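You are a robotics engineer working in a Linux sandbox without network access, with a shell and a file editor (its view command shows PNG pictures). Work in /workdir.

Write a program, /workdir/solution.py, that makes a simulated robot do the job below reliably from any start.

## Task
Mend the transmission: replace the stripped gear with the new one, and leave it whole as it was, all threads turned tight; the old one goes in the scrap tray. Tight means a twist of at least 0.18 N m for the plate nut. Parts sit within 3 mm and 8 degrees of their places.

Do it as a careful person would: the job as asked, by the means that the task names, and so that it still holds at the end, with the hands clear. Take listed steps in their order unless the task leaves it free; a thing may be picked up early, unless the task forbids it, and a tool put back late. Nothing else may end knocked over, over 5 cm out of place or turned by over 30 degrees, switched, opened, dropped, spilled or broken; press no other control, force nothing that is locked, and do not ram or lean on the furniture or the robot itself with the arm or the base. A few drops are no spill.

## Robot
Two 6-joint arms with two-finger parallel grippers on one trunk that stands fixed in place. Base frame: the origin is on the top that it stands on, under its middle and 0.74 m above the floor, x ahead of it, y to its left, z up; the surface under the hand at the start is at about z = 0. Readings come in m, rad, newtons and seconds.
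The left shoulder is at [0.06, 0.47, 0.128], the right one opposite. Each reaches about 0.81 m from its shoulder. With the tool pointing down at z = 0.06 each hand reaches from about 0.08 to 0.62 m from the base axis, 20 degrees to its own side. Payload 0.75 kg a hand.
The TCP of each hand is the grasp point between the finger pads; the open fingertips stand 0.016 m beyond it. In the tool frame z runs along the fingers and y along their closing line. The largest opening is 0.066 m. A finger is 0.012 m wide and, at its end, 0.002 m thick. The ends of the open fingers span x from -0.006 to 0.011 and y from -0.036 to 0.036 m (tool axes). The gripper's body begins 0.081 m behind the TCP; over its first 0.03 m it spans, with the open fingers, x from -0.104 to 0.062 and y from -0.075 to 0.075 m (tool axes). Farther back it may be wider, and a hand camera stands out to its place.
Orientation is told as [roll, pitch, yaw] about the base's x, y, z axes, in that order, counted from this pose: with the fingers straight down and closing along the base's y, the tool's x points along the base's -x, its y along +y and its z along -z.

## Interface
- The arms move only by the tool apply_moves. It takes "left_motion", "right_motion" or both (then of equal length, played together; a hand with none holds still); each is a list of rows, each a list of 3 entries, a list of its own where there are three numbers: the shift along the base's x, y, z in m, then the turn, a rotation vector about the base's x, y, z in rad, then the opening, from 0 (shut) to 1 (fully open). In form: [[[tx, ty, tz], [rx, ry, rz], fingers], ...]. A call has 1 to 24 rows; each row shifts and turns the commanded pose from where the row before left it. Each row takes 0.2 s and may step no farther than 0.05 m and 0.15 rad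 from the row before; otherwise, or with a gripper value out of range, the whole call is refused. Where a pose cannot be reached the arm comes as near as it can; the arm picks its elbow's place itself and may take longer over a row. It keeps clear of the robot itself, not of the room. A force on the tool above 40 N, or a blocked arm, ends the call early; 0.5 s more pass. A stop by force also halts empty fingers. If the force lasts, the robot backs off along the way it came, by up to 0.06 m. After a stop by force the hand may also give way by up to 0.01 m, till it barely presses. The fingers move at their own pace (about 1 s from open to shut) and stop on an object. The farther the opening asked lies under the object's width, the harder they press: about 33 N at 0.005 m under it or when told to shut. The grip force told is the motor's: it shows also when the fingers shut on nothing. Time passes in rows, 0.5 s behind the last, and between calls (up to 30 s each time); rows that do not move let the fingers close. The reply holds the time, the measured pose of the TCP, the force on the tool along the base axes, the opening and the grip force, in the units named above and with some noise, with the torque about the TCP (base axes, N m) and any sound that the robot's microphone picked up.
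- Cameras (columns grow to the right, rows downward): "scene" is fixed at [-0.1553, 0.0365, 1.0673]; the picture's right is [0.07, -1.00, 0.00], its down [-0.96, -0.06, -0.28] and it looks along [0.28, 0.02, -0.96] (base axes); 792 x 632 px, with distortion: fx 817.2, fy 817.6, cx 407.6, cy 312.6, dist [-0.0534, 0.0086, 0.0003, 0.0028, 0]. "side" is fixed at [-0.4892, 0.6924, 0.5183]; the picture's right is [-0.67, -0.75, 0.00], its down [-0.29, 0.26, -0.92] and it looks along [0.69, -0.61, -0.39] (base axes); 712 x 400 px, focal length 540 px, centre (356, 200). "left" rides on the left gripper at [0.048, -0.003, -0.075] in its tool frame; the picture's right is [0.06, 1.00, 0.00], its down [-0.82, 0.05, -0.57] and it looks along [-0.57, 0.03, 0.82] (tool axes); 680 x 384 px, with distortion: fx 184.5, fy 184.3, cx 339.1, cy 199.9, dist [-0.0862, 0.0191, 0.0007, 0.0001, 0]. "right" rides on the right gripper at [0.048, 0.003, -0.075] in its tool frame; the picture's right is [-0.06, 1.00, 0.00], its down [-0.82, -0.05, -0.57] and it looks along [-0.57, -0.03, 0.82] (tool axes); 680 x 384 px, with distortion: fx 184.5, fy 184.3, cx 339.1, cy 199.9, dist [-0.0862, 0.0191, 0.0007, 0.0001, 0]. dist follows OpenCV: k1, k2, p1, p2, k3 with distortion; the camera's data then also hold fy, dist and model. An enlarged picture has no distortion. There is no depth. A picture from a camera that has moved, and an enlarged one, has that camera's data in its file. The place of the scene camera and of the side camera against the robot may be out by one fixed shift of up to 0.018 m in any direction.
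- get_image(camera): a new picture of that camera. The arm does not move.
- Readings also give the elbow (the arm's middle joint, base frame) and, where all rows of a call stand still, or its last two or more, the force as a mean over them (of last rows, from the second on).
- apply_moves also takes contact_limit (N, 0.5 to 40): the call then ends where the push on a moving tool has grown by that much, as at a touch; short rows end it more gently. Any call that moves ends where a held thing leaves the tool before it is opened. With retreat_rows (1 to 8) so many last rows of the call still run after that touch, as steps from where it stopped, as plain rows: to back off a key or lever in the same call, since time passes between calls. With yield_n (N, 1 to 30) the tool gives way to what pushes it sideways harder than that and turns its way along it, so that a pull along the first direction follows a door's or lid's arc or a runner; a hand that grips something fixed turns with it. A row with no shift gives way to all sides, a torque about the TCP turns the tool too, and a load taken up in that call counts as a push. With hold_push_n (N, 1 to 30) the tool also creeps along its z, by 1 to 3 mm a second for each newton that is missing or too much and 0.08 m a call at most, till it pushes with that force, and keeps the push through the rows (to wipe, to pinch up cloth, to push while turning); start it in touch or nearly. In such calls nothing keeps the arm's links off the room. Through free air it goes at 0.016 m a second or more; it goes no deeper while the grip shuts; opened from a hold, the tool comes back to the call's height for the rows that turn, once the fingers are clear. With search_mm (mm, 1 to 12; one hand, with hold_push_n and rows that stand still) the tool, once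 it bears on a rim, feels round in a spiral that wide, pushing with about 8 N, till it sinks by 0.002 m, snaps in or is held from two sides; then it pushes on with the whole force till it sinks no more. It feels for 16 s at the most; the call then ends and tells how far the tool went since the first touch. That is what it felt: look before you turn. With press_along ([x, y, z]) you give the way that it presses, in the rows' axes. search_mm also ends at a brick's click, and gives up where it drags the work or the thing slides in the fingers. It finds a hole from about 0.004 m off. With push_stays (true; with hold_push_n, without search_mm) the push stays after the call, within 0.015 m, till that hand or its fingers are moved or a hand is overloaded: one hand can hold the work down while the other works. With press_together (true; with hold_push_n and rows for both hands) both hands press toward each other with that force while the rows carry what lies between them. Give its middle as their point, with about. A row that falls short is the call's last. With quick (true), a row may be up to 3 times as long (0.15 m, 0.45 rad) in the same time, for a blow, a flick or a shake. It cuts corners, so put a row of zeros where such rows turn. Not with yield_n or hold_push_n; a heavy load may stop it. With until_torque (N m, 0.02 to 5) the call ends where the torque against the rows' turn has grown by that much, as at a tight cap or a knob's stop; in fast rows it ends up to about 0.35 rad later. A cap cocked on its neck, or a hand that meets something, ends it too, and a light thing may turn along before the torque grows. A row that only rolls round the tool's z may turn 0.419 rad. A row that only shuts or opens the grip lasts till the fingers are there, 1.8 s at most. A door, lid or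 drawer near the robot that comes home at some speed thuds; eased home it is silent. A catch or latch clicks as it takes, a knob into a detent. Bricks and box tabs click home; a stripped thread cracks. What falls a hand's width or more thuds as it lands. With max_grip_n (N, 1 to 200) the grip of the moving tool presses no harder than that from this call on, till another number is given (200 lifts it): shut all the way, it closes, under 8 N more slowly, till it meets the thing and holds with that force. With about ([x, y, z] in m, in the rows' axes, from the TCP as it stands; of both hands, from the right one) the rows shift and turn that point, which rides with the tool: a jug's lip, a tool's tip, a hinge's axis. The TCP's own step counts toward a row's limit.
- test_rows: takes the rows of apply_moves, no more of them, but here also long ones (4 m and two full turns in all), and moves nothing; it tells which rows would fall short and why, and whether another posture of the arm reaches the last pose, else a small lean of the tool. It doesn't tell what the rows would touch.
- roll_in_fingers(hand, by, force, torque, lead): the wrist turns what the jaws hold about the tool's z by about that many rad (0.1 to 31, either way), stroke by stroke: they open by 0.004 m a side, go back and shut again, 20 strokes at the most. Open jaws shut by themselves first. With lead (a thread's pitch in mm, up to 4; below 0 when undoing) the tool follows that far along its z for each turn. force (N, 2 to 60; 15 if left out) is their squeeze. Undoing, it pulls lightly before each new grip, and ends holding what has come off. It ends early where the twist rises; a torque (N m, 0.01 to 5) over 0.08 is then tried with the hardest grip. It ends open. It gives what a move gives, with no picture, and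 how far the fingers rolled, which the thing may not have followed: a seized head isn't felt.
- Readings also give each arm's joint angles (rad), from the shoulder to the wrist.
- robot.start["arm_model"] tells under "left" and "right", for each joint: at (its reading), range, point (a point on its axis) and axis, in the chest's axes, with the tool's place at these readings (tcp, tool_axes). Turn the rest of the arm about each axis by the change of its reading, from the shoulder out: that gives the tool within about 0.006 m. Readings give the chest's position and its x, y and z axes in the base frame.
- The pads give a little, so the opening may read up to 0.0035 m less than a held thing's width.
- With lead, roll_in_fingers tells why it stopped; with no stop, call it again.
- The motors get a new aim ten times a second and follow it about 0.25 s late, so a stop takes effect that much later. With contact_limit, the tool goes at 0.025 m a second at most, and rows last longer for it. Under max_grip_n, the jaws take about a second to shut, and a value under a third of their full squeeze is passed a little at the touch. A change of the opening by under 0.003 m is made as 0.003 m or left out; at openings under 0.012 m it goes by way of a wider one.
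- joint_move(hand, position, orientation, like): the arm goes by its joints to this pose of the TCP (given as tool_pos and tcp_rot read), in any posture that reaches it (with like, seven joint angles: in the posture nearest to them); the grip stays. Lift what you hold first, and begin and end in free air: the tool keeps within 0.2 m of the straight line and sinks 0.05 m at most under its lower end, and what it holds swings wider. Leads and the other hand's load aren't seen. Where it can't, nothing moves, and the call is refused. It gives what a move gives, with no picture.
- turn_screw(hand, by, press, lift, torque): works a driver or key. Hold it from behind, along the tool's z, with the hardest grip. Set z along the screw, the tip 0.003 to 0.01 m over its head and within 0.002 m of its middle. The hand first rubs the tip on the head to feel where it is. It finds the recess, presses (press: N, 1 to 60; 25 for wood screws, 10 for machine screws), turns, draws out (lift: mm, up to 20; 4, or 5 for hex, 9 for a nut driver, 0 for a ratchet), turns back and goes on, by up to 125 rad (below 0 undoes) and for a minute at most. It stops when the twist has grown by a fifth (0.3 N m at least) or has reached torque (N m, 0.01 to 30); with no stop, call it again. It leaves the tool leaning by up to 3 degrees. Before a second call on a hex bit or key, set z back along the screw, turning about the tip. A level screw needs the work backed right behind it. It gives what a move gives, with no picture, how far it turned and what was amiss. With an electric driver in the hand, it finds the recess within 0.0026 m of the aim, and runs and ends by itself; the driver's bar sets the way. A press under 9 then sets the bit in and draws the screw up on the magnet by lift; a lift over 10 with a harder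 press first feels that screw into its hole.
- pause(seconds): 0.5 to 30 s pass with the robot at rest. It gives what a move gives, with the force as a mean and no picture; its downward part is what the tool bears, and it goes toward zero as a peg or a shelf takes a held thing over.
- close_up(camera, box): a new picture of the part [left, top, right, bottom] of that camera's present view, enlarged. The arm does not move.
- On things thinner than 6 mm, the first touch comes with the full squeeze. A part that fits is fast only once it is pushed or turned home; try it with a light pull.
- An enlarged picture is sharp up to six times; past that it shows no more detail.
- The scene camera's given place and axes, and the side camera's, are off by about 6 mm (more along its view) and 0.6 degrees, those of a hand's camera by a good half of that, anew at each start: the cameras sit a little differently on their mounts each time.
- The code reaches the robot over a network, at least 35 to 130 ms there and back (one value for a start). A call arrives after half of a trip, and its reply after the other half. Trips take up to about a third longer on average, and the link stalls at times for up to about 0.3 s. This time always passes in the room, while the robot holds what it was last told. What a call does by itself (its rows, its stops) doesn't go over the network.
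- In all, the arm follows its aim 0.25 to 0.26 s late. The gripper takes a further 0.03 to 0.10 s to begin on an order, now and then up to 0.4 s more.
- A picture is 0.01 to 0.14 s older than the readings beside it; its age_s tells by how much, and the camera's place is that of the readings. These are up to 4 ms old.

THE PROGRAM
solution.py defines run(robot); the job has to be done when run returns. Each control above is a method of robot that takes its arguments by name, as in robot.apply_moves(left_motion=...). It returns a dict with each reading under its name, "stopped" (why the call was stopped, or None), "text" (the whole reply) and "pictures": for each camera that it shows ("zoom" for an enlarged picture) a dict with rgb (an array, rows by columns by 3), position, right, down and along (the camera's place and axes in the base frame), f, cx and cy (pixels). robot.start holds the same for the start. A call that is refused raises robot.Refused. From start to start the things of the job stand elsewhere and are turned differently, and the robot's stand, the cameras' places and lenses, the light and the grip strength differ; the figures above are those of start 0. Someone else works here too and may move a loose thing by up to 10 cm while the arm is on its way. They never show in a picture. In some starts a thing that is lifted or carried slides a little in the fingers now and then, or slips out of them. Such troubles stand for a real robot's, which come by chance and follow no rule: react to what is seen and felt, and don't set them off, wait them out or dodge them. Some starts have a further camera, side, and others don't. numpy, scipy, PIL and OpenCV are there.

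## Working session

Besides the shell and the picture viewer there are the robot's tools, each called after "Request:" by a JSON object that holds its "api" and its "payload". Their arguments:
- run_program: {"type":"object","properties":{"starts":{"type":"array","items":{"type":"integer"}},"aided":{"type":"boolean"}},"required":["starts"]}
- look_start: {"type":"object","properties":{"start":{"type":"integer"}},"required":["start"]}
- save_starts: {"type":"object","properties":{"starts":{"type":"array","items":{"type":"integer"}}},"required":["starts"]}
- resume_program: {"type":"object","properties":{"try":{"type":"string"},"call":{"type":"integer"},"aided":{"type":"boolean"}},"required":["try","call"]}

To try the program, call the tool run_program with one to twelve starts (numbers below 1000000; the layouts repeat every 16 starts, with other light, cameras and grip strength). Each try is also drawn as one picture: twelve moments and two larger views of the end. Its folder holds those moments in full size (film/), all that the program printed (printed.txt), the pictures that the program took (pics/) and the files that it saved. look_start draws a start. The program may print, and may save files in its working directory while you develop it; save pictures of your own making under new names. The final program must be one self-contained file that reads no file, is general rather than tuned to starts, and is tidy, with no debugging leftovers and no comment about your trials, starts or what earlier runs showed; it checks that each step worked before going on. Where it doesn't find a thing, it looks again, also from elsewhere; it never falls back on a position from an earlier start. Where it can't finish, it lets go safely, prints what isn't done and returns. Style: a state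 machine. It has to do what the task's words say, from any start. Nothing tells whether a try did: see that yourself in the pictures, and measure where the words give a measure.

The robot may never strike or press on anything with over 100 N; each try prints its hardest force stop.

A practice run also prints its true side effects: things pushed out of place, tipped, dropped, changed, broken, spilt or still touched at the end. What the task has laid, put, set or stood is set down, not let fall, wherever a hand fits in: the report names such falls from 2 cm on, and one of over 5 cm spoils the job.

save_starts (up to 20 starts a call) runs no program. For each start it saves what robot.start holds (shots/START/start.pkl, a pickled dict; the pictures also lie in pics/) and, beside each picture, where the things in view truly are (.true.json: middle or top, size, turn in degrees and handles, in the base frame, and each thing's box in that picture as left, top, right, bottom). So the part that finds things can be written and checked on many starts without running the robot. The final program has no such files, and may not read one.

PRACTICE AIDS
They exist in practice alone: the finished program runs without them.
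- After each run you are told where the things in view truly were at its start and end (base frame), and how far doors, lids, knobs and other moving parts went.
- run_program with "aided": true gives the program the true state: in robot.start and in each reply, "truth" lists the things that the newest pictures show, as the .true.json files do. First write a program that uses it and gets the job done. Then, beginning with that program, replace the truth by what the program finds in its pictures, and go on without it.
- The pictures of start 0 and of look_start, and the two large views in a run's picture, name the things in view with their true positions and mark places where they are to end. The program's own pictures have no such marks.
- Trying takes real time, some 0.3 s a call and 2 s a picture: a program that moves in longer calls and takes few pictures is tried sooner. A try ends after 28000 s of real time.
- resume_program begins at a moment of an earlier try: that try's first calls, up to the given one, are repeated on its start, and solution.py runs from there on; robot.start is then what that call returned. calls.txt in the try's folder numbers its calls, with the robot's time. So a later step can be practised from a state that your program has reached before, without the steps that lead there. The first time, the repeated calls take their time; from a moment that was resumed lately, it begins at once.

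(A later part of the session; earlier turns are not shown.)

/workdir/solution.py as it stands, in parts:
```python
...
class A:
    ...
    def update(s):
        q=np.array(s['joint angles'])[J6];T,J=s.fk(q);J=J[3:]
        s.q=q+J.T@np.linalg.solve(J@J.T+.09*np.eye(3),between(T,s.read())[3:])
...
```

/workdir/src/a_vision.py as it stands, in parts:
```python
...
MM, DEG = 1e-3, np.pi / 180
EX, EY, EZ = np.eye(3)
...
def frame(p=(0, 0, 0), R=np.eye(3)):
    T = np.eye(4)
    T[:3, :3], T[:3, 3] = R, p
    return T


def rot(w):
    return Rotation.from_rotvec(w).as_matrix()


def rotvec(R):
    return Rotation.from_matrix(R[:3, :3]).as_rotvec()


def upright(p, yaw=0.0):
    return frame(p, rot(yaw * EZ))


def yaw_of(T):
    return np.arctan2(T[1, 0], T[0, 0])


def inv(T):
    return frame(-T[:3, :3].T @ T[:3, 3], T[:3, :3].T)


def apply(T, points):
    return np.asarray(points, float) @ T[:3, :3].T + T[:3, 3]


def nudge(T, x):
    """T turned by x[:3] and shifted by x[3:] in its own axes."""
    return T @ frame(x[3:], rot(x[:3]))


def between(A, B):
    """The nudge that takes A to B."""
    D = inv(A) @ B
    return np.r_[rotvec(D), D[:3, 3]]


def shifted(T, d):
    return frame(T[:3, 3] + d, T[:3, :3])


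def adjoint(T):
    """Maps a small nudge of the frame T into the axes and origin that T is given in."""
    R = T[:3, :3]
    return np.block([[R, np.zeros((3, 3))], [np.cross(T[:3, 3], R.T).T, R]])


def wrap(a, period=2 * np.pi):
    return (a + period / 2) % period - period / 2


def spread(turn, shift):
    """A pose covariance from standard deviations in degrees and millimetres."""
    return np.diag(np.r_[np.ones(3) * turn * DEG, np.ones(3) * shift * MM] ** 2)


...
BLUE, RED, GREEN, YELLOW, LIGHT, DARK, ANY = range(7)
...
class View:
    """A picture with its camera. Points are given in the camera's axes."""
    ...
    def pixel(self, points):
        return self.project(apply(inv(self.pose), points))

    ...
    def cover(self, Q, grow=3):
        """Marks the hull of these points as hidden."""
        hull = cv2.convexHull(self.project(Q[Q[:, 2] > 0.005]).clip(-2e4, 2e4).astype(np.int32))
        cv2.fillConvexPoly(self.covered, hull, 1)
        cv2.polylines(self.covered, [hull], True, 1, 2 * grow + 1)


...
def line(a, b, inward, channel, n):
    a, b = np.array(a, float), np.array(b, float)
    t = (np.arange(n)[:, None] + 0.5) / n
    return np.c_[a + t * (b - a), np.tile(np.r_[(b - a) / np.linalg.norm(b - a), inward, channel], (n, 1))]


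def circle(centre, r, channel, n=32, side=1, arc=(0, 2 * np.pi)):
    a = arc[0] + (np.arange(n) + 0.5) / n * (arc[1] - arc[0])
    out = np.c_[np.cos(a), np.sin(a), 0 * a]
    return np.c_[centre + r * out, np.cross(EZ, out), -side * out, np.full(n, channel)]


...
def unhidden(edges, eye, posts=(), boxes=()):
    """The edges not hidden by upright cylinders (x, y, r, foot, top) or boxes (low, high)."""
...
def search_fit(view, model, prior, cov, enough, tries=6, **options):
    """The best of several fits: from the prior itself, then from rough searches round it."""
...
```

```bash
cd /workdir; python3 - <<'E'
import pickle,sys,numpy as np;sys.path.insert(0,'src')
np.set_printoptions(suppress=True,precision=1,linewidth=200,sign=' ',floatmode='fixed')
logs=[l for s in(1,2) for l in pickle.load(open(f'runs/008_start{s}/log.pkl','rb'))]
for l in logs:
    print('--- lateral error, z error, tilt per step: far | 4 settle | 3 down | slide')
    l=[x for x in l if x['tag']!='away']
    for i in range(0,len(l),9):
        g=l[i:i+9];print(g[0]['tag'][0],np.array([np.hypot(*x['err'][3:5])*1e3 for x in g]),np.array([x['err'][5]*1e3 for x in g]),np.array([np.degrees(np.hypot(*x['err'][:2])) for x in g]))
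    print(np.degrees(g[-1]['sag']).round(2).tolist(),np.degrees(g[-1]['slack']).round(2).tolist())
for x in logs[0][1:22]: print(x['tag'].ljust(9),x['err'][3:]*1e3,x['way'].astype(int),x['dq']*1e3,x['e']*1e3,x['F'])
E
```

```text
--- lateral error, z error, tilt per step: far | 4 settle | 3 down | slide
A [ 0.4  0.5  0.4  0.3  0.3  0.8  0.5  0.4  0.9] [ 0.8  0.5  0.4  0.3  0.3 -0.9 -0.3  0.0  2.4] [ 0.2  0.0  0.1  0.1  0.1  0.1  0.2  0.2  0.4]
A [ 1.1  1.2  1.1  1.0  0.6  1.4  0.2  0.2  0.2] [ 2.6  2.3 -1.9 -1.1 -0.8  1.0  1.7  0.5 -1.4] [ 0.1  0.7  0.8  0.3  0.2  0.4  0.3  0.2  0.2]
B [ 0.5  0.8  0.5  0.5  1.0  1.1  0.9  1.0  1.1] [ 3.3 -1.2 -1.3  0.3 -0.2 -0.0 -0.4  0.9  0.6] [ 0.6  0.2  0.1  0.1  0.1  0.1  0.1  0.2  0.1]
B [ 2.1  2.3  0.7  1.0  1.0  0.6  1.0  1.0  0.5] [ 2.7 -0.3 -1.4 -0.1 -0.2 -0.5  1.4 -0.4 -0.1] [ 0.3  0.1  0.2  0.2  0.1  0.2  0.2  0.2  0.2]
C [ 0.8  0.4  0.8  0.5  0.4  2.2  0.5  0.3  0.8] [ 3.5 -0.2 -1.0 -1.1 -2.5 -1.7  0.4  0.3 -0.5] [ 0.7  0.2  0.4  0.2  0.3  0.5  0.3  0.3  0.2]
C [ 0.9  0.8  0.9  0.5  0.3  0.8  0.6  0.6  1.2] [ 1.4 -3.4  1.4 -0.2 -0.3  1.1 -1.0 -0.2  0.6] [ 0.2  0.0  0.4  0.0  0.1  0.3  0.3  0.1  0.5]
D [ 1.8  0.3  1.6  0.5  0.6  0.5  0.3  0.8  0.8] [ 1.2  1.0  0.9 -0.3 -0.3 -0.6 -0.3  0.1 -0.2] [ 0.6  0.3  0.2  0.1  0.2  0.1  0.4  0.3  0.2]
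D [ 0.3  0.8  0.2  0.2  0.2  0.6  0.4  0.4  0.5] [ 1.2 -0.5 -0.6 -0.7 -0.7  1.3  0.1 -0.6  0.3] [ 0.4  0.3  0.2  0.2  0.2  0.1  0.2  0.1  0.1]
[-0.0, -0.7, -0.62, 0.01, -0.02, -0.07] [0.11, 0.69, 0.46, 0.08, 0.18, 0.14]
--- lateral error, z error, tilt per step: far | 4 settle | 3 down | slide
A [ 0.7  1.8  2.3  1.4  1.1  0.7  0.5  0.3  0.5] [-1.5 -2.4  1.1  4.3 -0.7  3.9  4.5 -1.8 -1.4] [ 0.2  0.1  0.3  0.5  0.1  0.4  0.5  0.3  0.4]
A [ 1.4  0.4  0.5  0.6  1.5  0.5  0.2  0.1  0.6] [-0.4 -0.0  0.9 -1.9  0.9  4.5 -1.4  1.6 -1.8] [ 0.4  0.3  0.3  0.1  0.3  0.4  0.2  0.2  0.3]
B [ 2.4  1.1  0.5  1.0  1.3  1.0  1.1  0.5  0.4] [ 1.9 -2.5 -3.1  0.9 -0.4  2.7  1.6  1.7 -0.5] [ 0.5  0.5  0.3  0.2  0.2  0.2  0.1  0.3  0.3]
B [ 3.2  2.9  1.8  0.8  0.7  0.5  0.5  0.7  0.9] [ 1.7 -2.1 -0.3  2.3  0.9  1.7  0.6  0.4 -1.8] [ 0.2  0.1  0.2  0.1  0.1  0.2  0.1  0.1  0.2]
C [ 2.0  2.0  1.3  0.6  0.2  1.2  0.8  0.0  0.5] [ 6.6 -4.8  0.6 -0.3 -1.8  0.1 -1.3  1.7  0.0] [ 0.7  0.7  0.2  0.1  0.2  0.3  0.2  0.3  0.4]
C [ 1.9  2.1  1.2  0.3  0.8  0.4  0.3  0.4  1.3] [ 1.3  0.6  0.1 -0.1  0.4 -0.2 -0.5  0.6 -1.7] [ 0.3  0.1  0.1  0.2  0.3  0.2  0.3  0.1  0.3]
D [ 0.7  0.2  0.6  0.9  0.3  1.1  0.8  0.4  0.6] [-1.6  2.0 -1.6  0.5  3.1 -0.0  1.3  1.3 -1.3] [ 0.0  0.1  0.0  0.0  0.3  0.1  0.1  0.2  0.4]
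D [ 1.3  0.6  0.1  0.1  0.4  0.2  0.7  0.9  1.1] [-0.5  3.0  1.5  1.3 -0.6 -0.7  1.0 -0.1  0.0] [ 0.2  0.4  0.5  0.5  0.1  0.1  0.0  0.1  0.1]
[-0.1, -1.15, -0.76, -0.01, 0.36, -0.24] [0.13, 0.92, 0.34, 0.21, 0.15, 0.12]
--- lateral error, z error, tilt per step: far | 4 settle | 3 down | slide
A [ 2.1  1.8  1.3  1.4  0.7  1.4  0.6  0.6  1.2] [-1.6  0.2  1.2  1.2  0.6  2.7 -0.2 -0.5  0.3] [ 0.1  0.1  0.2  0.4  0.3  0.2  0.2  0.3  0.3]
A [ 2.8  1.6  1.8  0.8  0.5  1.2  0.6  0.8  0.8] [ 2.5 -2.0 -1.9 -1.6  0.5  1.6  0.2 -0.9  2.0] [ 0.4  0.4  0.4  0.2  0.2  0.3  0.2  0.3  0.3]
B [ 2.8  1.7  1.2  0.4  0.8  0.7  0.8  0.4  1.1] [ 1.8 -0.9  0.1 -1.8  0.0 -0.5 -0.0  1.2  0.9] [ 0.5  0.1  0.1  0.3  0.2  0.0  0.1  0.1  0.2]
B [ 3.6  1.9  1.2  1.1  0.9  1.5  0.7  0.9  1.1] [ 5.7  0.5 -1.5 -1.6 -1.4 -3.1  0.2 -0.7  3.4] [ 0.7  0.2  0.2  0.3  0.1  0.3  0.1  0.2  0.6]
C [ 2.1  1.5  1.6  1.0  1.9  0.7  0.0  2.0  1.0] [-2.9 -1.2 -0.4  2.3  0.1  0.9 -1.4  0.7  2.1] [ 0.5  0.1  0.4  0.6  0.2  0.2  0.2  0.2  0.2]
C [ 2.1  2.4  2.3  0.8  0.7  0.1  0.7  1.3  0.6] [ 1.4 -0.2  2.3  1.3  0.2  0.5 -1.1 -0.3 -1.1] [ 0.4  0.2  0.2  0.4  0.4  0.1  0.3  0.3  0.2]
D [ 4.9  2.8  1.0  1.4  0.7  0.5  0.4  0.7  0.3] [-0.1 -0.0  0.1  0.2  0.2  2.2 -0.9  0.9  0.3] [ 0.3  0.3  0.2  0.2  0.1  0.1  0.3  0.2  0.4]
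D [ 3.1  1.1  1.1  0.9  0.7  1.1  1.2  0.9  1.2] [-0.4 -0.3 -0.3 -0.2 -1.0 -0.1 -0.1 -2.2  1.1] [ 0.2  0.2  0.1  0.1  0.2  0.2  0.2  0.1  0.3]
[-0.06, -0.66, -0.61, 0.02, -0.0, -0.0] [0.22, 0.53, 0.53, 0.17, 0.17, 0.16]
--- lateral error, z error, tilt per step: far | 4 settle | 3 down | slide
A [ 2.0  0.8  1.4  2.5  0.9  1.5  1.3  1.3  0.4] [ 1.2 -0.3 -3.5 -2.4  2.7  0.5  4.0  1.0  0.4] [ 0.1  0.3  0.3  0.6  0.4  0.2  0.2  0.2  0.2]
A [ 3.1  1.2  0.6  0.5  0.1  1.3  0.4  1.0  0.3] [ 1.1  2.7 -3.7 -0.3  0.9  0.9 -2.7  2.0  0.4] [ 0.2  0.5  0.6  0.1  0.3  0.4  0.2  0.2  0.2]
B [ 0.3  0.8  1.9  1.4  0.8  0.8  1.4  0.7  1.5] [-0.6  0.6 -2.7  2.3  0.6  0.0  2.0  2.0  0.1] [ 0.3  0.2  0.5  0.3  0.1  0.1  0.1  0.3  0.1]
B [ 0.2  1.0  1.3  0.8  1.5  0.7  0.4  0.4  0.2] [-1.4  5.0  0.1  0.2  0.1 -2.9 -0.8  1.6 -1.4] [ 0.3  0.2  0.2  0.0  0.3  0.1  0.3  0.1  0.4]
C [ 2.1  1.0  0.6  0.8  0.1  0.1  0.1  0.2  0.3] [ 7.7 -4.8  1.7  0.7 -2.3  1.7 -0.2 -1.9 -1.7] [ 0.7  0.5  0.3  0.2  0.4  0.2  0.1  0.1  0.3]
C [ 0.6  1.5  0.5  1.3  0.4  0.6  0.3  0.2  0.5] [ 5.1 -1.8 -2.8 -0.3  0.7  0.3  0.9 -0.1 -1.9] [ 0.5  0.1  0.3  0.2  0.2  0.2  0.1  0.1  0.1]
D [ 4.5  2.5  2.4  1.8  1.0  0.3  0.8  1.4  1.8] [-5.0  3.1  1.5  1.9  1.2  1.3  1.4  4.7 -2.0] [ 0.1  0.3  0.3  0.2  0.4  0.0  0.2  0.3  0.2]
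D [ 1.4  2.1  0.2  0.5  1.1  1.7  1.0  0.8  1.2] [ 2.7 -1.5 -1.8 -2.1  5.7 -1.0  2.6  0.2 -1.1] [ 0.4  0.4  0.2  0.3  0.2  0.2  0.1  0.2  0.3]
[-0.16, -1.44, 0.15, 0.14, -0.27, -0.1] [0.21, 0.74, 0.16, 0.14, 0.08, 0.26]
A far     [-0.1  0.4  0.8] [ 1  1 -1 -1  1  1] [  59.1  178.1 -246.9   -2.4   46.8  193.9] [-0.5 -1.3 -0.9  2.8  1.5  7.9] [-0.5, 6.0, -3.9]
A settle  [-0.5 -0.2  0.5] [ 0  0  0  1  1  1] [ 0.0  0.0  0.0  1.9  1.0  8.4] [-0.0 -0.0  0.0 -1.2  0.7 -5.6] [-0.4, 2.1, -1.5]
A settle  [-0.3 -0.3  0.4] [ 0  0  0 -1  1 -1] [ 0.0  0.0  0.0 -1.6  2.2 -5.4] [ 0.0 -0.0  0.0 -1.6  0.6 -5.4] [-0.5, 3.7, -1.7]
A settle  [-0.3  0.1  0.3] [ 0  0  0 -1  1 -1] [ 0.0  0.0  0.0 -1.6  1.2 -5.4] [-0.0  0.0  0.0  0.3  1.2 -0.4] [-0.7, 3.0, -2.2]
A settle  [-0.3  0.1  0.3] [ 0  0  0  0  1  0] [ 0.0  0.0  0.0  0.0  1.3  0.0] [-0.0  0.0  0.0  0.0  1.3  0.0] [-0.4, 3.9, -1.5]
A down    [-0.8  0.2 -0.9] [ 0  0  1  0 -1  0] [ 0.0  0.0  9.1  0.0 -8.3  0.0] [ 0.0 -0.0  3.3  0.0  0.2  0.0] [0.0, -0.5, -0.8]
A down    [ 0.5 -0.0 -0.3] [ 0  0  1  0 -1  0] [ 0.0  0.0 12.9  0.2 -9.9  0.0] [ 0.0  0.0  0.8  0.0 -3.1  0.0] [-0.8, 6.0, -3.1]
A down    [ 0.2  0.4  0.0] [ 0  0  1  0 -1  0] [  0.0   0.0  11.1   0.4 -14.4   0.0] [ 0.0 -0.0  0.6  0.0 -1.7 -0.0] [0.2, 1.9, -1.1]
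A slide   [ 0.2 -0.8  2.4] [ 0  1  1  1 -1  0] [  0.0   4.4  47.6   2.1 -53.7   0.0] [-0.0 -3.9 -2.7 -0.7  0.3  0.0] [-0.5, 1.2, -2.2]
away      [-0.2 -0.6 -1.9] [ 1 -1  1  0  1 -1] [  42.6 -222.8  186.9   -0.1   29.6 -246.6] [-2.9  2.6  3.5  0.0 -3.1 -2.6] [0.3, -4.1, 2.0]
A far     [-0.8  0.7  2.6] [-1  1 -1  1  1  1] [ -47.5  215.0 -260.8    1.8   48.9  242.9] [ 1.4 -4.9 -1.9 -0.2  4.8  3.9] [1.2, -4.7, 1.8]
A settle  [ 1.2  0.2  2.3] [ 0 -1  0  1  1  0] [ 0.0 -6.3  0.0  2.6  2.2  0.0] [ 0.0 -6.0  0.0  0.9 -8.4  0.0] [0.1, -2.2, -0.6]
A settle  [-1.1 -0.3 -1.9] [ 0 -1  0  1 -1  0] [ 0.0 -5.7  0.0  2.2 -7.8  0.0] [-0.0  4.5  0.0 -1.2  6.3 -0.0] [-0.3, -1.3, -0.7]
A settle  [ 0.1  1.0 -1.1] [ 0  1  0 -1  1  0] [ 0.0  4.8  0.0 -2.7  6.9  0.0] [ 0.0  3.1 -0.0  4.4  1.9 -0.0] [0.9, -2.4, 1.9]
A settle  [ 0.6 -0.1 -0.8] [ 0  1  0  1  1  0] [ 0.0  2.8  0.0  5.0  1.4  0.0] [ 0.0  2.9 -0.0  0.0 -0.8  0.0] [0.7, -1.5, 1.7]
A down    [ 1.3 -0.6  1.0] [ 0  1  1  0 -1  0] [ 0.0  4.4  6.7  0.1 -8.7  0.0] [ 0.0  2.0 -6.2 -0.0  0.6 -0.0] [0.3, -1.7, -0.4]
A down    [-0.2  0.1  1.7] [ 0  1  1 -1 -1  0] [ 0.0  2.5  3.1 -1.5 -9.2  0.0] [-0.0 -4.4  0.3  0.4 -1.0 -0.0] [0.3, -0.8, -0.1]
A down    [ 0.1  0.1  0.5] [ 0 -1  1  0 -1  0] [  0.0  -3.8   9.5   0.1 -10.8   0.0] [ 0.0 -1.7  0.6  0.0 -1.8 -0.0] [0.4, -4.2, 1.6]
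A slide   [-0.1  0.1 -1.4] [ 0  1  1  0 -1  0] [  0.0   3.3  47.5   0.7 -53.7   0.0] [-0.0  1.7  2.5  0.0 -1.9  0.0] [-0.3, -0.1, -1.0]
away      [-0.0 -1.0 -1.7] [-1 -1  1 -1  1  1] [ -84.9 -184.1  153.7   -2.9   32.6  164.8] [-4.6  5.8 -1.3  3.3  3.7 -9.2] [-0.3, 0.7, -1.1]
B far     [-0.0  0.5  3.3] [ 1  1 -1  1  1 -1] [  82.1  185.1 -227.4    3.1   50.5 -170.1] [ 3.8 -7.1 -1.4 -5.0 -0.5  8.9] [-0.2, 2.2, -2.2]
```

```bash
cd /workdir; python3 - <<'E'
import pickle,numpy as np
for s in range(16):
    st=pickle.load(open(f'shots/{s}/start.pkl','rb'))
    print(s,st['left_tool_pos'],st['left_tcp_rot'],'|',st['right_tool_pos'],st['right_tcp_rot'],st['right_joint angles'],list(st['pictures']),st['chest position'])
E
cat src/fit2.py | head -80
```

```text
0 [0.2704, 0.1026, 0.3001] [0.014, 0.007, -0.005] | [0.2755, -0.0878, 0.2998] [-0.014, 0.007, 0.005] [1.058, 0.37, 0.0, 0.813, 0.0, 1.974, 1.052] ['scene', 'right', 'left', 'side'] [-0.0, -0.0001, 0.1279]
1 [0.267, 0.1092, 0.3] [0.014, 0.007, -0.005] | [0.2671, -0.1092, 0.3004] [-0.012, 0.005, 0.005] [1.049, 0.262, 0.0, 0.977, 0.0, 1.916, 1.044] ['scene', 'right', 'left', 'side'] [0.0, -0.0001, 0.1281]
2 [0.2719, 0.0966, 0.2999] [0.012, 0.009, -0.005] | [0.2675, -0.1091, 0.3] [-0.014, 0.007, 0.005] [1.049, 0.264, 0.0, 0.976, 0.0, 1.918, 1.044] ['scene', 'right', 'left', 'side'] [0.0, 0.0, 0.1279]
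3 [0.2633, 0.119, 0.3004] [0.014, 0.007, -0.002] | [0.397, -0.4693, 0.2929] [0.0, 0.012, 0.002] [0.002, -0.045, 0.0, 1.407, 0.0, 1.792, 0.0] ['scene', 'right', 'left', 'side'] [-0.0, 0.0, 0.1281]
4 [0.3101, 0.1695, 0.3005] [0.01, 0.009, -0.003] | [0.2709, -0.0994, 0.3005] [-0.012, 0.007, 0.005] [1.054, 0.311, 0.0, 0.904, 0.002, 1.941, 1.047] ['scene', 'right', 'left', 'side'] [-0.0, 0.0, 0.128]
5 [0.305, 0.1788, 0.3006] [0.01, 0.009, -0.002] | [0.2769, -0.0812, 0.2996] [-0.014, 0.009, 0.005] [1.061, 0.407, 0.0, 0.756, 0.0, 1.997, 1.056] ['scene', 'right', 'left', 'side'] [-0.0001, -0.0, 0.128]
6 [0.2634, 0.1184, 0.3] [0.014, 0.007, -0.004] | [0.2642, -0.1154, 0.3006] [-0.014, 0.008, 0.007] [1.047, 0.234, 0.0, 1.019, 0.002, 1.906, 1.04] ['scene', 'right', 'left', 'side'] [-0.0001, -0.0, 0.1281]
7 [0.255, 0.1356, 0.3008] [0.012, 0.007, -0.005] | [0.2723, -0.0972, 0.3004] [-0.014, 0.009, 0.005] [1.052, 0.321, 0.0, 0.887, 0.002, 1.948, 1.049] ['scene', 'right', 'left', 'side'] [-0.0001, -0.0, 0.1281]
8 [0.259, 0.1277, 0.3003] [0.014, 0.009, -0.005] | [0.2762, -0.0837, 0.3001] [-0.014, 0.007, 0.005] [1.059, 0.391, 0.0, 0.778, 0.0, 1.988, 1.056] ['scene', 'right', 'left', 'side'] [0.0, 0.0002, 0.128]
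9 [0.2669, 0.1103, 0.3002] [0.014, 0.007, -0.003] | [0.2732, -0.0941, 0.2995] [-0.014, 0.007, 0.003] [1.056, 0.337, 0.0, 0.866, 0.0, 1.955, 1.051] ['scene', 'right', 'left', 'side'] [0.0, 0.0001, 0.1278]
10 [0.2677, 0.1093, 0.3003] [0.014, 0.007, -0.003] | [0.3964, -0.4695, 0.2938] [-0.002, 0.014, 0.0] [0.002, -0.045, 0.0, 1.403, -0.002, 1.798, 0.002] ['scene', 'right', 'left', 'side'] [0.0001, 0.0001, 0.1279]
11 [0.2641, 0.1147, 0.3007] [0.01, 0.009, -0.002] | [0.2731, -0.0935, 0.3005] [-0.014, 0.007, 0.005] [1.056, 0.34, 0.0, 0.859, 0.0, 1.958, 1.051] ['scene', 'right', 'left', 'side'] [0.0, -0.0001, 0.1279]
12 [0.3226, 0.2666, 0.3014] [0.009, 0.009, -0.002] | [0.3008, -0.4698, 0.3251] [-0.002, 0.011, -0.002] [0.002, -0.333, 0.0, 1.587, -0.002, 1.901, 0.002] ['scene', 'right', 'left', 'side'] [0.0, -0.0, 0.1278]
13 [0.2656, 0.1127, 0.3002] [0.014, 0.005, -0.004] | [0.3006, -0.4697, 0.325] [-0.002, 0.012, -0.002] [0.002, -0.333, 0.0, 1.587, -0.002, 1.901, 0.002] ['scene', 'right', 'left', 'side'] [0.0, -0.0001, 0.1278]
14 [0.3068, 0.1747, 0.3009] [0.008, 0.009, -0.003] | [0.2607, -0.1227, 0.3007] [-0.011, 0.007, 0.005] [1.045, 0.199, 0.0, 1.068, 0.002, 1.888, 1.042] ['scene', 'right', 'left', 'side'] [-0.0, -0.0, 0.1281]
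15 [0.3069, 0.1755, 0.3006] [0.01, 0.011, -0.004] | [0.2595, -0.1258, 0.3008] [-0.011, 0.007, 0.007] [1.045, 0.185, 0.0, 1.086, 0.002, 1.883, 1.037] ['scene', 'right', 'left', 'side'] [-0.0002, 0.0, 0.1281]
import sys;sys.path.insert(0,'src')
from vis0 import *
import pickle
from scipy.optimize import least_squares
X,Y=.14,.06
m0=dict(pw=.022,pl=.1,zp=.135,rp=.021,zk=.1505,rk=.0105,r1=.0143,r2=.0115,zr=.117,ym=.014,yo=-.024,zn=.137,rn=.003,bw=.037,bl=.101,bz=.068,bz0=.063,br=.0012,lx0=-.0337,lx1=-.026,ly0=-.059,ly1=.0002,lz=.068,pz0=.108)
def silh(m,c,ax,sg,hw,hl,z0,z1,r,n):
    # silhouette of a rounded slab side
    o=np.array([X,Y,0.]);e=np.eye(3)[ax];t=np.eye(3)[1-ax]
    out=(c-o)[ax]*sg-(hw-r);z=z1-r
    if out>r: z=z0+r
    d=np.array([out,c[2]-z]);L=np.linalg.norm(d);d/=L
    nn=np.array([d[1],-d[0]]);nn=nn*np.sqrt(1-(r/L)**2)+d*r/L
    q=o+e*sg*(hw-r+r*nn[0])+[0,0,z+r*nn[1]]
    return line(q-t*(hl-.003),q+t*(hl-.003),-sg*e*nn[0]-[0,0,nn[1]],BLUE,n)
def model(m,c):
    g=type('m',(),m)
    E=[line([X+g.pw,Y-g.pl,.117],[X+g.pw,Y+g.pl,.117],[-1,0,0],BLUE,60),line([X-g.pw,Y-g.pl,.117],[X-g.pw,Y+g.pl,.117],[1,0,0],LIGHT,60),
       circle(X,Y+g.yo,g.zp,g.rp,RED),circle(X,Y+g.yo,g.zk,g.rk,GREEN,a0=-1.1,a1=1.1,n=12),circle(X,Y+g.ym,g.zr,g.r1,BLUE,sg=-1),circle(X,Y+g.ym,g.zr,g.r2,RED)]
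    for s in(-1,1): E+=[line([X-g.pw,Y+s*g.pl,.117],[X+g.pw,Y+s*g.pl,.117],[0,-s,0],BLUE,14),circle(X,Y+s*.086,g.zn,g.rn,DARK,n=10),
        silh(m,c,0,s,g.bw,g.bl,g.bz0,g.bz,g.br,60),silh(m,c,1,s,g.bl,g.bw,g.bz0,g.bz,g.br,24)]
    E+=[line([X+g.lx0,Y+g.ly0,g.lz],[X+g.lx0,Y+g.ly1,g.lz],[-1,0,0],BLUE,20),line([X+g.lx1,Y+g.ly0,g.lz],[X+g.lx1,Y+g.ly1,g.lz],[1,0,0],BLUE,20),
        line([X+g.lx0,Y+g.ly0,g.lz],[X+g.lx1,Y+g.ly0,g.lz],[0,-1,0],BLUE,4),line([X+g.lx0,Y+g.ly1,g.lz],[X+g.lx1,Y+g.ly1,g.lz],[0,1,0],BLUE,4)]
    return np.vstack(E)
occ=([(X,Y-.024,.0205,.117,.1345),(X,Y-.024,.010,.135,.150),(X,Y+.086,.013,.117,.136),(X,Y-.086,.013,.117,.136)],[([X-.0215,Y-.0995,.108],[X+.0215,Y+.0995,.1165])])
def run(name):
    d=pickle.load(open(f'runs/{name}/data.pkl','rb'));V=[];rng=np.random.default_rng(0);last={}
    for i,x in enumerate(d):
        if 'finger' in x: continue
        v=View(x['pic']);best=None
        for k in range(12):
            if k==0 and x['side'] in last: w,t=last[x['side']];v.R=w@v.R0;v.p=v.p0+t
            else:
                v.R=rot(rng.normal(0,.035,3))@v.R0;v.p=v.p0+rng.normal(0,.005,3);E=model(m0,v.p);coarse(v,E[~hidden(E[:,:3],v.p,*occ)],.16,.01)
            E=model(m0,v.p);r,F,ok=fitcam(v,E,[10,8,6,4,3,2,2],occ);sc=(abs(r)<.5).sum()
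            if best is None or sc>best[0]: best=(sc,v.R,v.p,np.median(abs(r)))
            if sc>.8*len(r) and k<1: break
        _,v.R,v.p,med=best
        if med<.25: last[x['side']]=(v.R@v.R0.T,v.p-v.p0)
        v.x=x;v.i=i;V.append(v)
    return V
if __name__=='__main__':
    V=run('004_start0')+run('004_start9');m=dict(m0);keys=[k for k in m]
    for it in range(4):
        H=np.zeros((len(keys),)*2);b=np.zeros(len(keys))
        for v in V:
            E=model(m,v.p);r,_,_=fitcam(v,E,[2,2],occ);v.med=np.median(abs(r));v.n=len(r)
            if v.med>.3: continue
            q,n,ok=search(v,E,2);ok&=~hidden(E[:,:3],v.p,*occ)
            def f(x,mm): return ((v.proj(model(mm,v.p)[ok,:3],rot(x[:3])@v.R,v.p+x[3:])-q[ok])*n[ok]).sum(1)
            z=np.zeros(6);r=f(z,m);A=np.array([(f(e*1e-6,m)-r)/1e-6 for e in np.eye(6)]).T
            B=np.array([(f(z,{**m,k:m[k]+1e-6})-r)/1e-6 for k in keys]).T
            W=1/(1+(r/.5)**2);A*=W[:,None];B*=W[:,None];r=r*W
            Pm=np.linalg.pinv(A);B=B-A@(Pm@B);r=r-A@(Pm@r);H+=B.T@B;b+=B.T@r
        dx=-np.linalg.solve(H+np.eye(len(keys))*1e5,b)
        for k,e in zip(keys,dx): m[k]+=e
        print({k:round(m[k]*1e3,2) for k in m},np.mean([v.med for v in V]),sum(v.med>.3 for v in V))
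    pickle.dump([dict(side=v.x['side'],o=v.x['o'],cmd=v.x['cmd'],R=v.R,p=v.p,R0=v.R0,p0=v.p0,med=v.med,n=v.n) for v in V],open('pics/poses.pkl','wb'))
```

```bash
cd /workdir; cat > src/b_arm.py <<'E'


# --------------------------------------------------------------------------- arms

TOOL_DOWN = np.diag([-1.0, 1, -1])
JOINTS = [0, 1, 3, 4, 5, 6]
FULL_OPENING = 0.066
SLACK = np.array([0.12, 0.7, 0.5, 0.18, 0.22, 0.16]) * DEG  # lead that overcomes each joint's friction
STIFFNESS = np.array([150.0, 150, 150, 40, 40, 40])         # N m per rad of lead


class Trouble(Exception):
    """A step did not go as it should."""


def tool(p, yaw):
    return frame(p, rot(yaw * EZ) @ TOOL_DOWN)


def heading(T):
    return yaw_of(T[:3, :3] @ TOOL_DOWN)


class Arm:
    """One arm, steered joint by joint so that its friction can be led.

    Its poses are true ones: the readings corrected by joint offsets and a shift of the
    base, which a Kalman filter learns from the hand camera's pictures.
    """

    def __init__(self, robot, side):
        self.robot, self.side, self.reply = robot, side, robot.start
        model, chest = robot.start["arm_model"][side], np.array(robot.start["chest position"])
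        self.zero, self.limits, self.points, axes = (
            np.array(model[key])[JOINTS] for key in ("at", "range", "point", "axis"))
        self.points = self.points + chest
        self.axes = axes / np.linalg.norm(axes, axis=1, keepdims=True)
        self.home = frame(model["tcp"] + chest, Rotation.from_matrix(np.transpose(model["tool_axes"])).as_matrix())
        self.offsets, self.base = np.zeros(6), np.eye(4)
        self.cov = np.diag(np.r_[np.full(6, 2.0 * DEG), 1.5 * DEG, 8 * MM, 8 * MM, 1.5 * MM] ** 2)
        self.sag, self.slack = np.array([0, -0.7, -0.5, 0, 0, 0]) * DEG, SLACK.copy()
        self.opening, self.q = FULL_OPENING, self.zero
        self.take_reply(robot.start)
        self.command = self.reading()

    def __getitem__(self, name):
        return self.reply[f"{self.side}_{name}"]

    def reading(self):
        return frame(self["tool_pos"], Rotation.from_euler("xyz", self["tcp_rot"]).as_matrix() @ TOOL_DOWN)

    def take_reply(self, reply):
        self.reply, before = reply, self.q
        q = np.array(self["joint angles"])[JOINTS]
        T, J = self.chain(q)
        J = J[3:]
        self.q = q + J.T @ np.linalg.solve(J @ J.T + 0.09 * np.eye(3), between(T, self.reading())[3:])
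        self.cov[:6, :6] += np.diag((0.012 * np.abs(self.q - before).clip(0, 0.5) + 0.01 * DEG) ** 2)

    # ----- kinematics

    def chain(self, q):
        """The tool's pose at these joint angles, and the Jacobian in the tool's axes."""
        G, axes, points = np.eye(4), [], []
        for axis, point, R in zip(self.axes, self.points, rot(self.axes * (q - self.zero)[:, None])):
            axes.append(G[:3, :3] @ axis)
            points.append(apply(G, point))
            G = G @ frame(point - R @ point, R)
        T = G @ self.home
        return T, np.c_[axes @ T[:3, :3], np.cross(axes, T[:3, 3] - points) @ T[:3, :3]].T

    def pose_at(self, q):
        return self.base @ self.chain(q + self.offsets)[0]

    @property
    def pose(self):
        return self.pose_at(self.q)

    def solve(self, T, q=None):
        """The joint angles for a true pose, nearest to q or else with the elbow up; None if out of reach."""
        goal, fresh = inv(self.base) @ T, q is None
        if fresh:
            ahead, aim = self.home[:2, 3] - self.points[0, :2], goal[:2, 3] - self.points[0, :2]
            swing = wrap(np.arctan2(*aim[::-1]) - np.arctan2(*ahead[::-1])) * self.axes[0, 2]
            q = np.array([self.zero[0] + swing, 0.3, 1.6, 0, 1.25, 0]) - self.offsets
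            q[5] += wrap(heading(goal) - heading(self.chain(q + self.offsets)[0])) * np.sign(self.axes[5, 2])
        for _ in range(25):
            now, J = self.chain(q + self.offsets)
            miss = between(now, goal)
            if np.abs(miss).max() < 1e-6:
                if fresh:
                    q[5] = wrap(q[5])
                room = np.minimum(q - self.limits[:, 0], self.limits[:, 1] - q)
                return q if room.min() > 0.04 and room[2] > 0.12 else None
            step = np.linalg.solve(J.T @ J + 1e-7 * np.eye(6), J.T @ miss)
            q = q + step * min(1, 0.3 / np.abs(step).max())
        return None

    # ----- calibration

    def sensitivity(self):
        """How the tool's true pose changes with the filter's state."""
        T, J = self.chain(self.q + self.offsets)
        return np.c_[J, adjoint(inv(T))[:, 2:]]

    def learn(self, H, spread_before, change, spread_after):
        """Takes in a measurement that moved a quantity H @ state and narrowed its spread."""
        gain = self.cov @ H.T @ np.linalg.inv(spread_before)
        x = gain @ change
        self.offsets, self.base = self.offsets + x[:6], nudge(self.base, np.r_[0, 0, x[6:]])
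        self.cov = self.cov - gain @ (spread_before - spread_after) @ gain.T

    # ----- motion

    def play(self, joint_rows, **options):
        """Sends these joint aims as rows; tells whether they all ran."""
        rows = []
        for q in joint_rows:
            T = self.chain(q)[0]
            rows.append([(T[:3, 3] - self.command[:3, 3]).tolist(),
                         rotvec(T[:3, :3] @ self.command[:3, :3].T).tolist(), self.opening / FULL_OPENING])
            self.command = T
        quick = any(np.linalg.norm(shift) > 0.049 or np.linalg.norm(turn) > 0.147 for shift, turn, _ in rows)
        if quick:
            options["quick"] = True
        while rows:
            self.take_reply(self.robot.apply_moves(**{f"{self.side}_motion": rows[:24]}, **options))
            rows = rows[24:]
            if self.reply["stopped"] or "short" in self.reply["text"]:
                self.command = self.chain(self.q + self.sag)[0]
                return False
        return True

    def path(self, goal, pace):
        """Joint angles along the straight way to a pose, at most pace metres apart."""
        end = self.solve(goal)
        if end is None:
            raise Trouble(f"the {self.side} arm cannot reach {goal[:3, 3].round(3)}")
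        start, roll = self.pose, np.r_[np.zeros(5), end[5] - self.q[5]]
        x = between(start, self.pose_at(end - roll))
        n = int(max(np.linalg.norm(x[3:]) / pace, np.linalg.norm(x[:3]) / 0.1, abs(roll[5]) / 0.3)) + 1
        q, way = self.q, [self.q]
        for t in np.arange(1, n + 1) / n:
            q = self.solve(nudge(start, t * x), q)
            if q is None:
                q = self.q + t * (end - roll - self.q)
            way.append(q + t * roll)
        return np.array(way)

    def move(self, goal, pace=0.035, free=True, push=0.0):
        """Goes straight to a pose. In free air the joints' lead is learnt; push adds a downward force."""
        way = self.path(goal, pace)
        T, J = self.chain(way[-1] + self.offsets)
        lever = np.maximum(np.linalg.norm(J[3:], axis=0), 0.05)
        travel = np.ptp(way, axis=0) * lever
        far = travel.max() > 0.03
        moving = travel > np.array([0.9, 0.9, 0.9, 0, 0, 0.3]) * MM
        if not far:
            # Stiff joints with little to do stay as they are; the wrist makes up for them.
            weighted = J / np.array([DEG, DEG, DEG, 0.3 * MM, 0.3 * MM, MM])[:, None]
            change = np.where(moving, 0, way[0] - way[-1])
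            change[moving] = -np.linalg.lstsq(weighted[:, moving], weighted @ change, rcond=None)[0]
            way = way + np.linspace(0, 1, len(way))[:, None] * change
            moving &= np.abs(way[-1] - way[0]) * lever > 0.15 * MM
        direction = np.sign(np.diff(way, axis=0)) * moving
        load = J[3:].T @ T[2, :3] * -push / STIFFNESS
        ramp = np.linspace(0, 1, len(way))[1:, None]
        done = self.play(way[1:] + self.sag + self.slack * direction + ramp * load)
        if free and done:
            short = ((way[-1] - self.q) * moving).clip(-0.02, 0.02)
            self.sag = self.sag + (0.8 if far else 0.5) * short
            if not far:
                self.slack = (self.slack + 0.25 * short * direction[-1]).clip(0.5 * SLACK, 1.8 * SLACK)
        return done

    def miss(self, goal):
        """How far the tool is from a pose: sideways, in height and in angle."""
        T = self.pose
        d = T[:3, 3] - goal[:3, 3]
        return np.hypot(*d[:2]), abs(d[2]), np.linalg.norm(between(goal, T)[:3])

    def settle(self, goal, sideways=0.7 * MM, height=1.5 * MM, angle=0.8 * DEG, tries=8):
        for _ in range(tries):
            if np.all(np.less(self.miss(goal), (sideways, height, angle))):
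                return True
            self.move(goal)
        return False

    def set_fingers(self, opening, **options):
        self.opening = float(np.clip(opening, 0, FULL_OPENING))
        self.play([self.q + self.sag] * 2, **options)
E
cat > src/dev.py <<'E'


# ---- development hooks
import pickle, time, os, sys
LOG = open('log.txt', 'w', buffering=1)
DATA = []
np.set_printoptions(suppress=True, linewidth=200)
def say(*a): print(*a, file=LOG)
class Spy:
    def __init__(s, robot): s._r = robot; s.arms = {}; s.n0 = 0
    def __getattr__(s, k):
        f = getattr(s._r, k)
        if not callable(f) or k == 'Refused': return f
        def g(**a):
            o = f(**a); s.last = (k, a)
            return o
        return g
def where():
    f = sys._getframe(2); names = []
    while f and len(names) < 4:
        if f.f_code.co_name not in ('play', 'run', '<module>', 'logged'): names.append('%s:%d' % (f.f_code.co_name, f.f_lineno) if len(names) == 9 else f.f_code.co_name)
        if f.f_code.co_name == 'run': break
        f = f.f_back
    return '<'.join(names)
_take = Arm.take_reply
def logged(s, o):
    _take(s, o); T = s.pose
    ex = [l for l in o['text'].split('\n') if not l.startswith(('left_', 'right_', 'chest', 'time'))]
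    lag = (s.command[:3, 3] - s['tool_pos']) * 1e3 if hasattr(s, 'command') else np.zeros(3)
    say(s.robot._n, s.side[0], where(), 't%.0f' % o['time_s'], (T[:3, 3] * 1e3).round(1), np.r_[Rotation.from_matrix(T[:3, :3] @ TOOL_DOWN).as_euler('xyz')[:2] / DEG, heading(T) / DEG].round(1),
        'lag', lag.round(1), 'F', s['contact_force'], 'Mz', s['moment'][2], 'w', s['width'], s['finger_force'], ex or '')
Arm.take_reply = logged
E
cat > src/exp5.py <<'E'
RIG=upright([.14,.06,0])
def finger_edges(w,x0=.0025):
    E=[]
    for s in(-1,1):
        A=np.array([x0+.005,s*(w/2-.0001),.016]);B=A-[.01,0,0];C=A+[0,s*.0016,0]
        d1=np.array([.192,s*.466,-1]);d2=np.array([-.354,s*.099,-1])
        E+=[line(A-[.001,0,0],B+[.001,0,0],[0,s,0],DARK,16),line(C+d1*.001,C+d1*.018,[-1,0,0],DARK,20),line(B+d2*.001,B+d2*.018,[0,s,0],DARK,20)]
    return np.vstack(E)
def finger_hull(w,s,x0=.0025):
    A=np.array([x0+.005,s*w/2,.016]);B=A-[.01,0,0];C=A+[0,s*.002,0]
    return np.array([A,B,C,C+.08*np.array([.192,s*.466,-1]),B+.08*np.array([-.354,0,-1]),B+.08*np.array([-.354,s*.466,-1])])
STATE=dict(keeper=1,pulley=1,nut1=1,nut_1=1,plate=1)
def rig0(eye):
    E=[line([-.0368,-.1,.0645],[-.0368,.1,.0645],EX,BLUE,50)];posts=[];boxes=[]
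    if STATE['plate']:
        E+=[line([.022,-.1,.117],[.022,.1,.117],-EX,BLUE,60),line([-.022,-.1,.117],[-.022,.1,.117],EX,LIGHT,60),circle([0,.0138,.1175],.0142,BLUE,side=-1),circle([0,.0138,.1175],.0118,RED)]
        E+=[line([-.022,s*.1,.117],[.022,s*.1,.117],-s*EY,BLUE,14) for s in(-1,1)];boxes=[(np.array([-.0215,-.0995,.108]),np.array([.0215,.0995,.1165]))];posts+=[(0,-.024,.006,.117,.148)]
        if not STATE['pulley']:E+=[circle([0,-.0242,.1175],.0142,BLUE,side=-1),circle([0,-.0242,.1175],.0118,RED)]
    else:
        E+=[line([.0368,-.1,.0645],[.0368,.1,.0645],-EX,BLUE,50),line([-.0342,-.06,.0668],[-.0342,.0002,.0668],-EX,BLUE,20),line([-.026,-.06,.0668],[-.026,.0002,.0668],EX,BLUE,20)]
        posts+=[(0,.0138,.027,.07,.083),(0,-.024,.023,.084,.096),(0,-.024,.007,.07,.148),(0,.086,.007,.066,.127),(0,-.086,.007,.066,.127)]
    if STATE['pulley']:E+=[circle([0,-.0242,.1353],.0212,RED)];posts+=[(0,-.024,.0205,.117,.1345)]
    if STATE['keeper']:E+=[circle([0,-.0242,.151],.011,GREEN,12,arc=(-1.1,1.1))];posts+=[(0,-.024,.010,.135,.150)]
    for s in(-1,1):
        E+=[line([-.036,s*.1012,.066],[.036,s*.1012,.066],-s*EY,BLUE,20)]
        if STATE['nut1' if s>0 else 'nut_1']:E+=[circle([0,s*.086,.1373],.00307,DARK,10)];posts+=[(0,s*.086,.013,.117,.136)]
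    return unhidden(np.vstack(E),eye,posts,boxes)
MOUNT={'left':frame([.048,-.0028,-.0745],rot([-0.4899,-0.461,1.4595])),'right':frame([.048,.0028,-.0745],rot([-0.4689,-0.4972,1.5745]))}
WIDE=[120,0,560,248];NEAR=[240,100,440,213];MID=[200,40,480,198]
class H(Arm):
    def begin(s,p,yaw):
        s.mount=MOUNT[s.side];s.command=tool(p,yaw);s.take_reply(s.robot.joint_move(hand=s.side,position=p,orientation=[0,0,yaw]))
    def shot(s,box,tag=''):
        p=s.robot.close_up(camera=s.side,box=box)['pictures']['zoom'];v=View(p);v.pose=s.pose@s.mount
        for k in(-1,1): v.cover(apply(inv(s.mount),finger_hull(s['width'],k)),6)
        DATA.append(dict(tag=tag,side=s.side,pic=p,true=s.pose,read=s.reading(),mount=s.mount,w=s['width'],q=s.q,state=dict(STATE),n=s.robot._n));return v
    def fingers(s):
        v=s.shot([250,120,430,222],'finger');v.covered[:]=0;f=search_fit(v,lambda e:finger_edges(s['width']),inv(s.mount),adjoint(s.mount)@spread(.25,3.5)@adjoint(s.mount).T,.8)
        s.mount=inv(f.pose);say('fingers',f.share,between(MOUNT[s.side],s.mount).round(4))
    def look(s,tag='rig',box=WIDE):
        v=s.shot(box,tag);A=-adjoint(inv(RIG)@s.pose);Hm=A@s.sensitivity();B=adjoint(inv(RIG)@v.pose);S=Hm@s.cov@Hm.T+B@spread(.08,.15)@B.T;prior=inv(v.pose)@RIG
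        f=search_fit(v,rig0,prior,S,.7,8);T=s.pose
        if f.share>.45: s.learn(Hm,S,between(prior,f.pose),f.cov)
        DATA[-1]['fit']=RIG@inv(f.pose)
        say('  look',tag,round(f.share,2),f.count,'strain',round(f.strain,1),'moved',((s.pose-T)[:3,3]*1e3).round(1),(between(T,s.pose)[:3]/DEG).round(2),(s.offsets/DEG).round(2),(s.base[:3,3]*1e3).round(1))
def szoom(robot,cam,p,h,tag=''):
    v=View(PICS[cam]);u=v.pixel(np.array(p));r=h*v.f[0]/np.linalg.norm(p-v.pose[:3,3]);W,Hh=v.size
    z=robot.close_up(camera=cam,box=[int(max(0,u[0]-r)),int(max(0,u[1]-r*Hh/W)),int(min(W,u[0]+r)),int(min(Hh,u[1]+r*Hh/W))])['pictures']['zoom']
    DATA.append(dict(tag=tag,side=cam,pic=z,n=robot._n))
def reach(h,name,y,ztip,width,yaw,hover):
    say('=====',name);P=np.array([.14,y,ztip+.016]);h.opening=min(.066,width+.014)
    h.move(tool([.14,y,hover],yaw));h.move(tool([.14,y,hover],yaw));h.look(name+' above');h.shot([240,60,440,173],name+' above zoom')
    h.settle(tool([.14,y,hover],yaw),.0015,.005,.02);h.move(tool(P+[0,0,.012],yaw),.008);h.look(name+' near');h.move(tool(P+[0,0,.005],yaw),.004);h.settle(tool(P,yaw));h.shot(NEAR,name+' at');return P
def carry(h,name,y,zfoot,yaw,lift,park,parkyaw=None):
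    G=h.pose;h.shot(NEAR,name+' gripped');szoom(h.robot,'scene',G[:3,3],.06,name+' gripped')
    h.move(shifted(G,.008*EZ),.003,free=False,push=-8 if name=='keeper' else 0)
    STATE[name]=0
    h.move(tool([.14,y,G[2,3]+.022],yaw),.004,free=False)
    h.move(tool([.14,y,lift],yaw),.005);h.shot(NEAR,name+' held');h.shot(WIDE,name+' held wide');szoom(h.robot,'scene',G[:3,3],.06,name+' off')
    parkyaw=yaw if parkyaw is None else parkyaw;z=G[2,3]-zfoot
    if name=='old': h.move(tool([.2,y-.03,lift],yaw));h.move(tool([.225,-.1,lift],parkyaw));z+=.004
    if name=='plate': h.move(tool([.14,-.02,lift+.01],yaw))
    h.move(tool([*park,lift],parkyaw));h.move(tool([*park,z+.015],parkyaw),.02);h.settle(tool([*park,z+.006],parkyaw),.002,.002)
    h.move(tool([*park,z-.002],parkyaw),.002,free=False,push=3);h.move(tool([*park,z-.002],parkyaw),.002,free=False,push=3);h.set_fingers(h['width']+.014)
    h.shot(NEAR,name+' laid');h.move(shifted(h.pose,.04*EZ),.012);h.shot([240,60,440,173],name+' lying');h.move(tool([*park,.18],parkyaw));h.shot(WIDE,name+' lying wide')
def take(h,name,y,zfoot,ztip,width,yaw,hover,lift,park,parkyaw=None):
    reach(h,name,y,ztip,width,yaw,hover);h.set_fingers(0);carry(h,name,y,zfoot,yaw,lift,park,parkyaw)
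def unscrew(h,name,y,yaw0,yaw1,park,parkyaw):
    P=reach(h,name,y,.125,.022,yaw0,.19);stroke=yaw1-yaw0;turned=0
    print(name,h.robot.test_rows(**{h.side+'_motion':[[[0,0,0],[0,0,stroke/12],.5]]*12})['text'])
    for i in range(16):
        h.set_fingers(0);q=h.q;z0=h.pose[2,3];n=int(stroke/.4)+1;sg=np.sign(h.axes[5,2])
        J=h.chain(q)[1];up=np.linalg.solve(J,np.r_[0,0,0,h.chain(q)[0][2,:3]])
        h.play([q+h.sag+np.r_[0,0,0,0,0,sg*stroke*k/n]+up*.001*stroke*k/n/6.28+.5*h.slack*np.sign(up)*[0,1,1,0,1,0] for k in range(1,n+1)]);turned+=stroke
        z1=h.pose[2,3];say('turned',turned,'rise',(z1-z0)*1e3)
        if turned>25:
            h.move(shifted(h.pose,.005*EZ),.003,free=False);say('pull',(h.pose[2,3]-z1)*1e3);szoom(h.robot,'scene',P,.04,name+' pulled')
            if h.pose[2,3]-z1>.003: break
        h.set_fingers(.036);G=P+[0,0,.001*turned/6.28];h.move(tool(G,yaw0));h.settle(tool(G,yaw0),.001,.002,.03)
    carry(h,name,y,.117+.001*turned/6.28+.005,yaw1,.185,park,parkyaw)
def save(robot,L,R):
    pickle.dump([{k:v for k,v in a.__dict__.items() if k!='robot'} for a in(L,R)]+[STATE,PICS],open('state%d.pkl'%robot._n,'wb'));print('saved',robot._n)
def load(robot,f):
    l,r,st,p=pickle.load(open(f,'rb'));STATE.update(st);PICS.update(p);out=[]
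    for d in(l,r): a=H.__new__(H);a.__dict__.update(d);a.robot=robot;out.append(a)
    return out
PICS={};LS=tool([.1,.27,.25],-90*DEG);RS=tool([.1,-.27,.25],90*DEG)
def survey(h,poses,tag):
    for p,yaw in poses: h.move(tool(p,yaw*DEG));h.move(tool(p,yaw*DEG));h.look(tag);h.shot(MID,tag+' mid')
E
cat > src/run5a.py <<'E'
def run(robot):
    PICS.update(robot.start['pictures']);L,R=H(robot,'left'),H(robot,'right');D=DEG
    try:
        R.begin([.1,-.27,.25],90*D);L.begin([.17,.1,.22],0);L.fingers()
        survey(L,[([.17,.1,.21],0),([.14,.1,.2],-60),([.12,.1,.2],-130),([.12,.08,.2],-90)],'survey')
        unscrew(L,'nut1',.146,-200*D,60*D,[.02,.15],-90*D);L.move(LS);save(robot,L,R)
        R.opening=.066;R.move(tool([.17,-.02,.21],0));R.fingers();survey(R,[([.17,-.02,.21],0),([.14,-.02,.2],60),([.12,0,.2],130),([.12,0,.2],90)],'survey')
        take(R,'keeper',.0358,.136,.139,.022,90*D,.195,.185,[-.01,-.27])
        take(R,'pulley',.0358,.117,.119,.042,90*D,.19,.18,[-.01,-.21]);save(robot,L,R)
        unscrew(R,'nut_1',-.026,-75*D,135*D,[.05,-.29],90*D);save(robot,L,R)
    finally: pickle.dump(DATA,open('data.pkl','wb'))
E
cat src/a_vision.py src/b_arm.py src/dev.py src/exp5.py src/run5a.py > solution.py
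```

```text
(no output)
```

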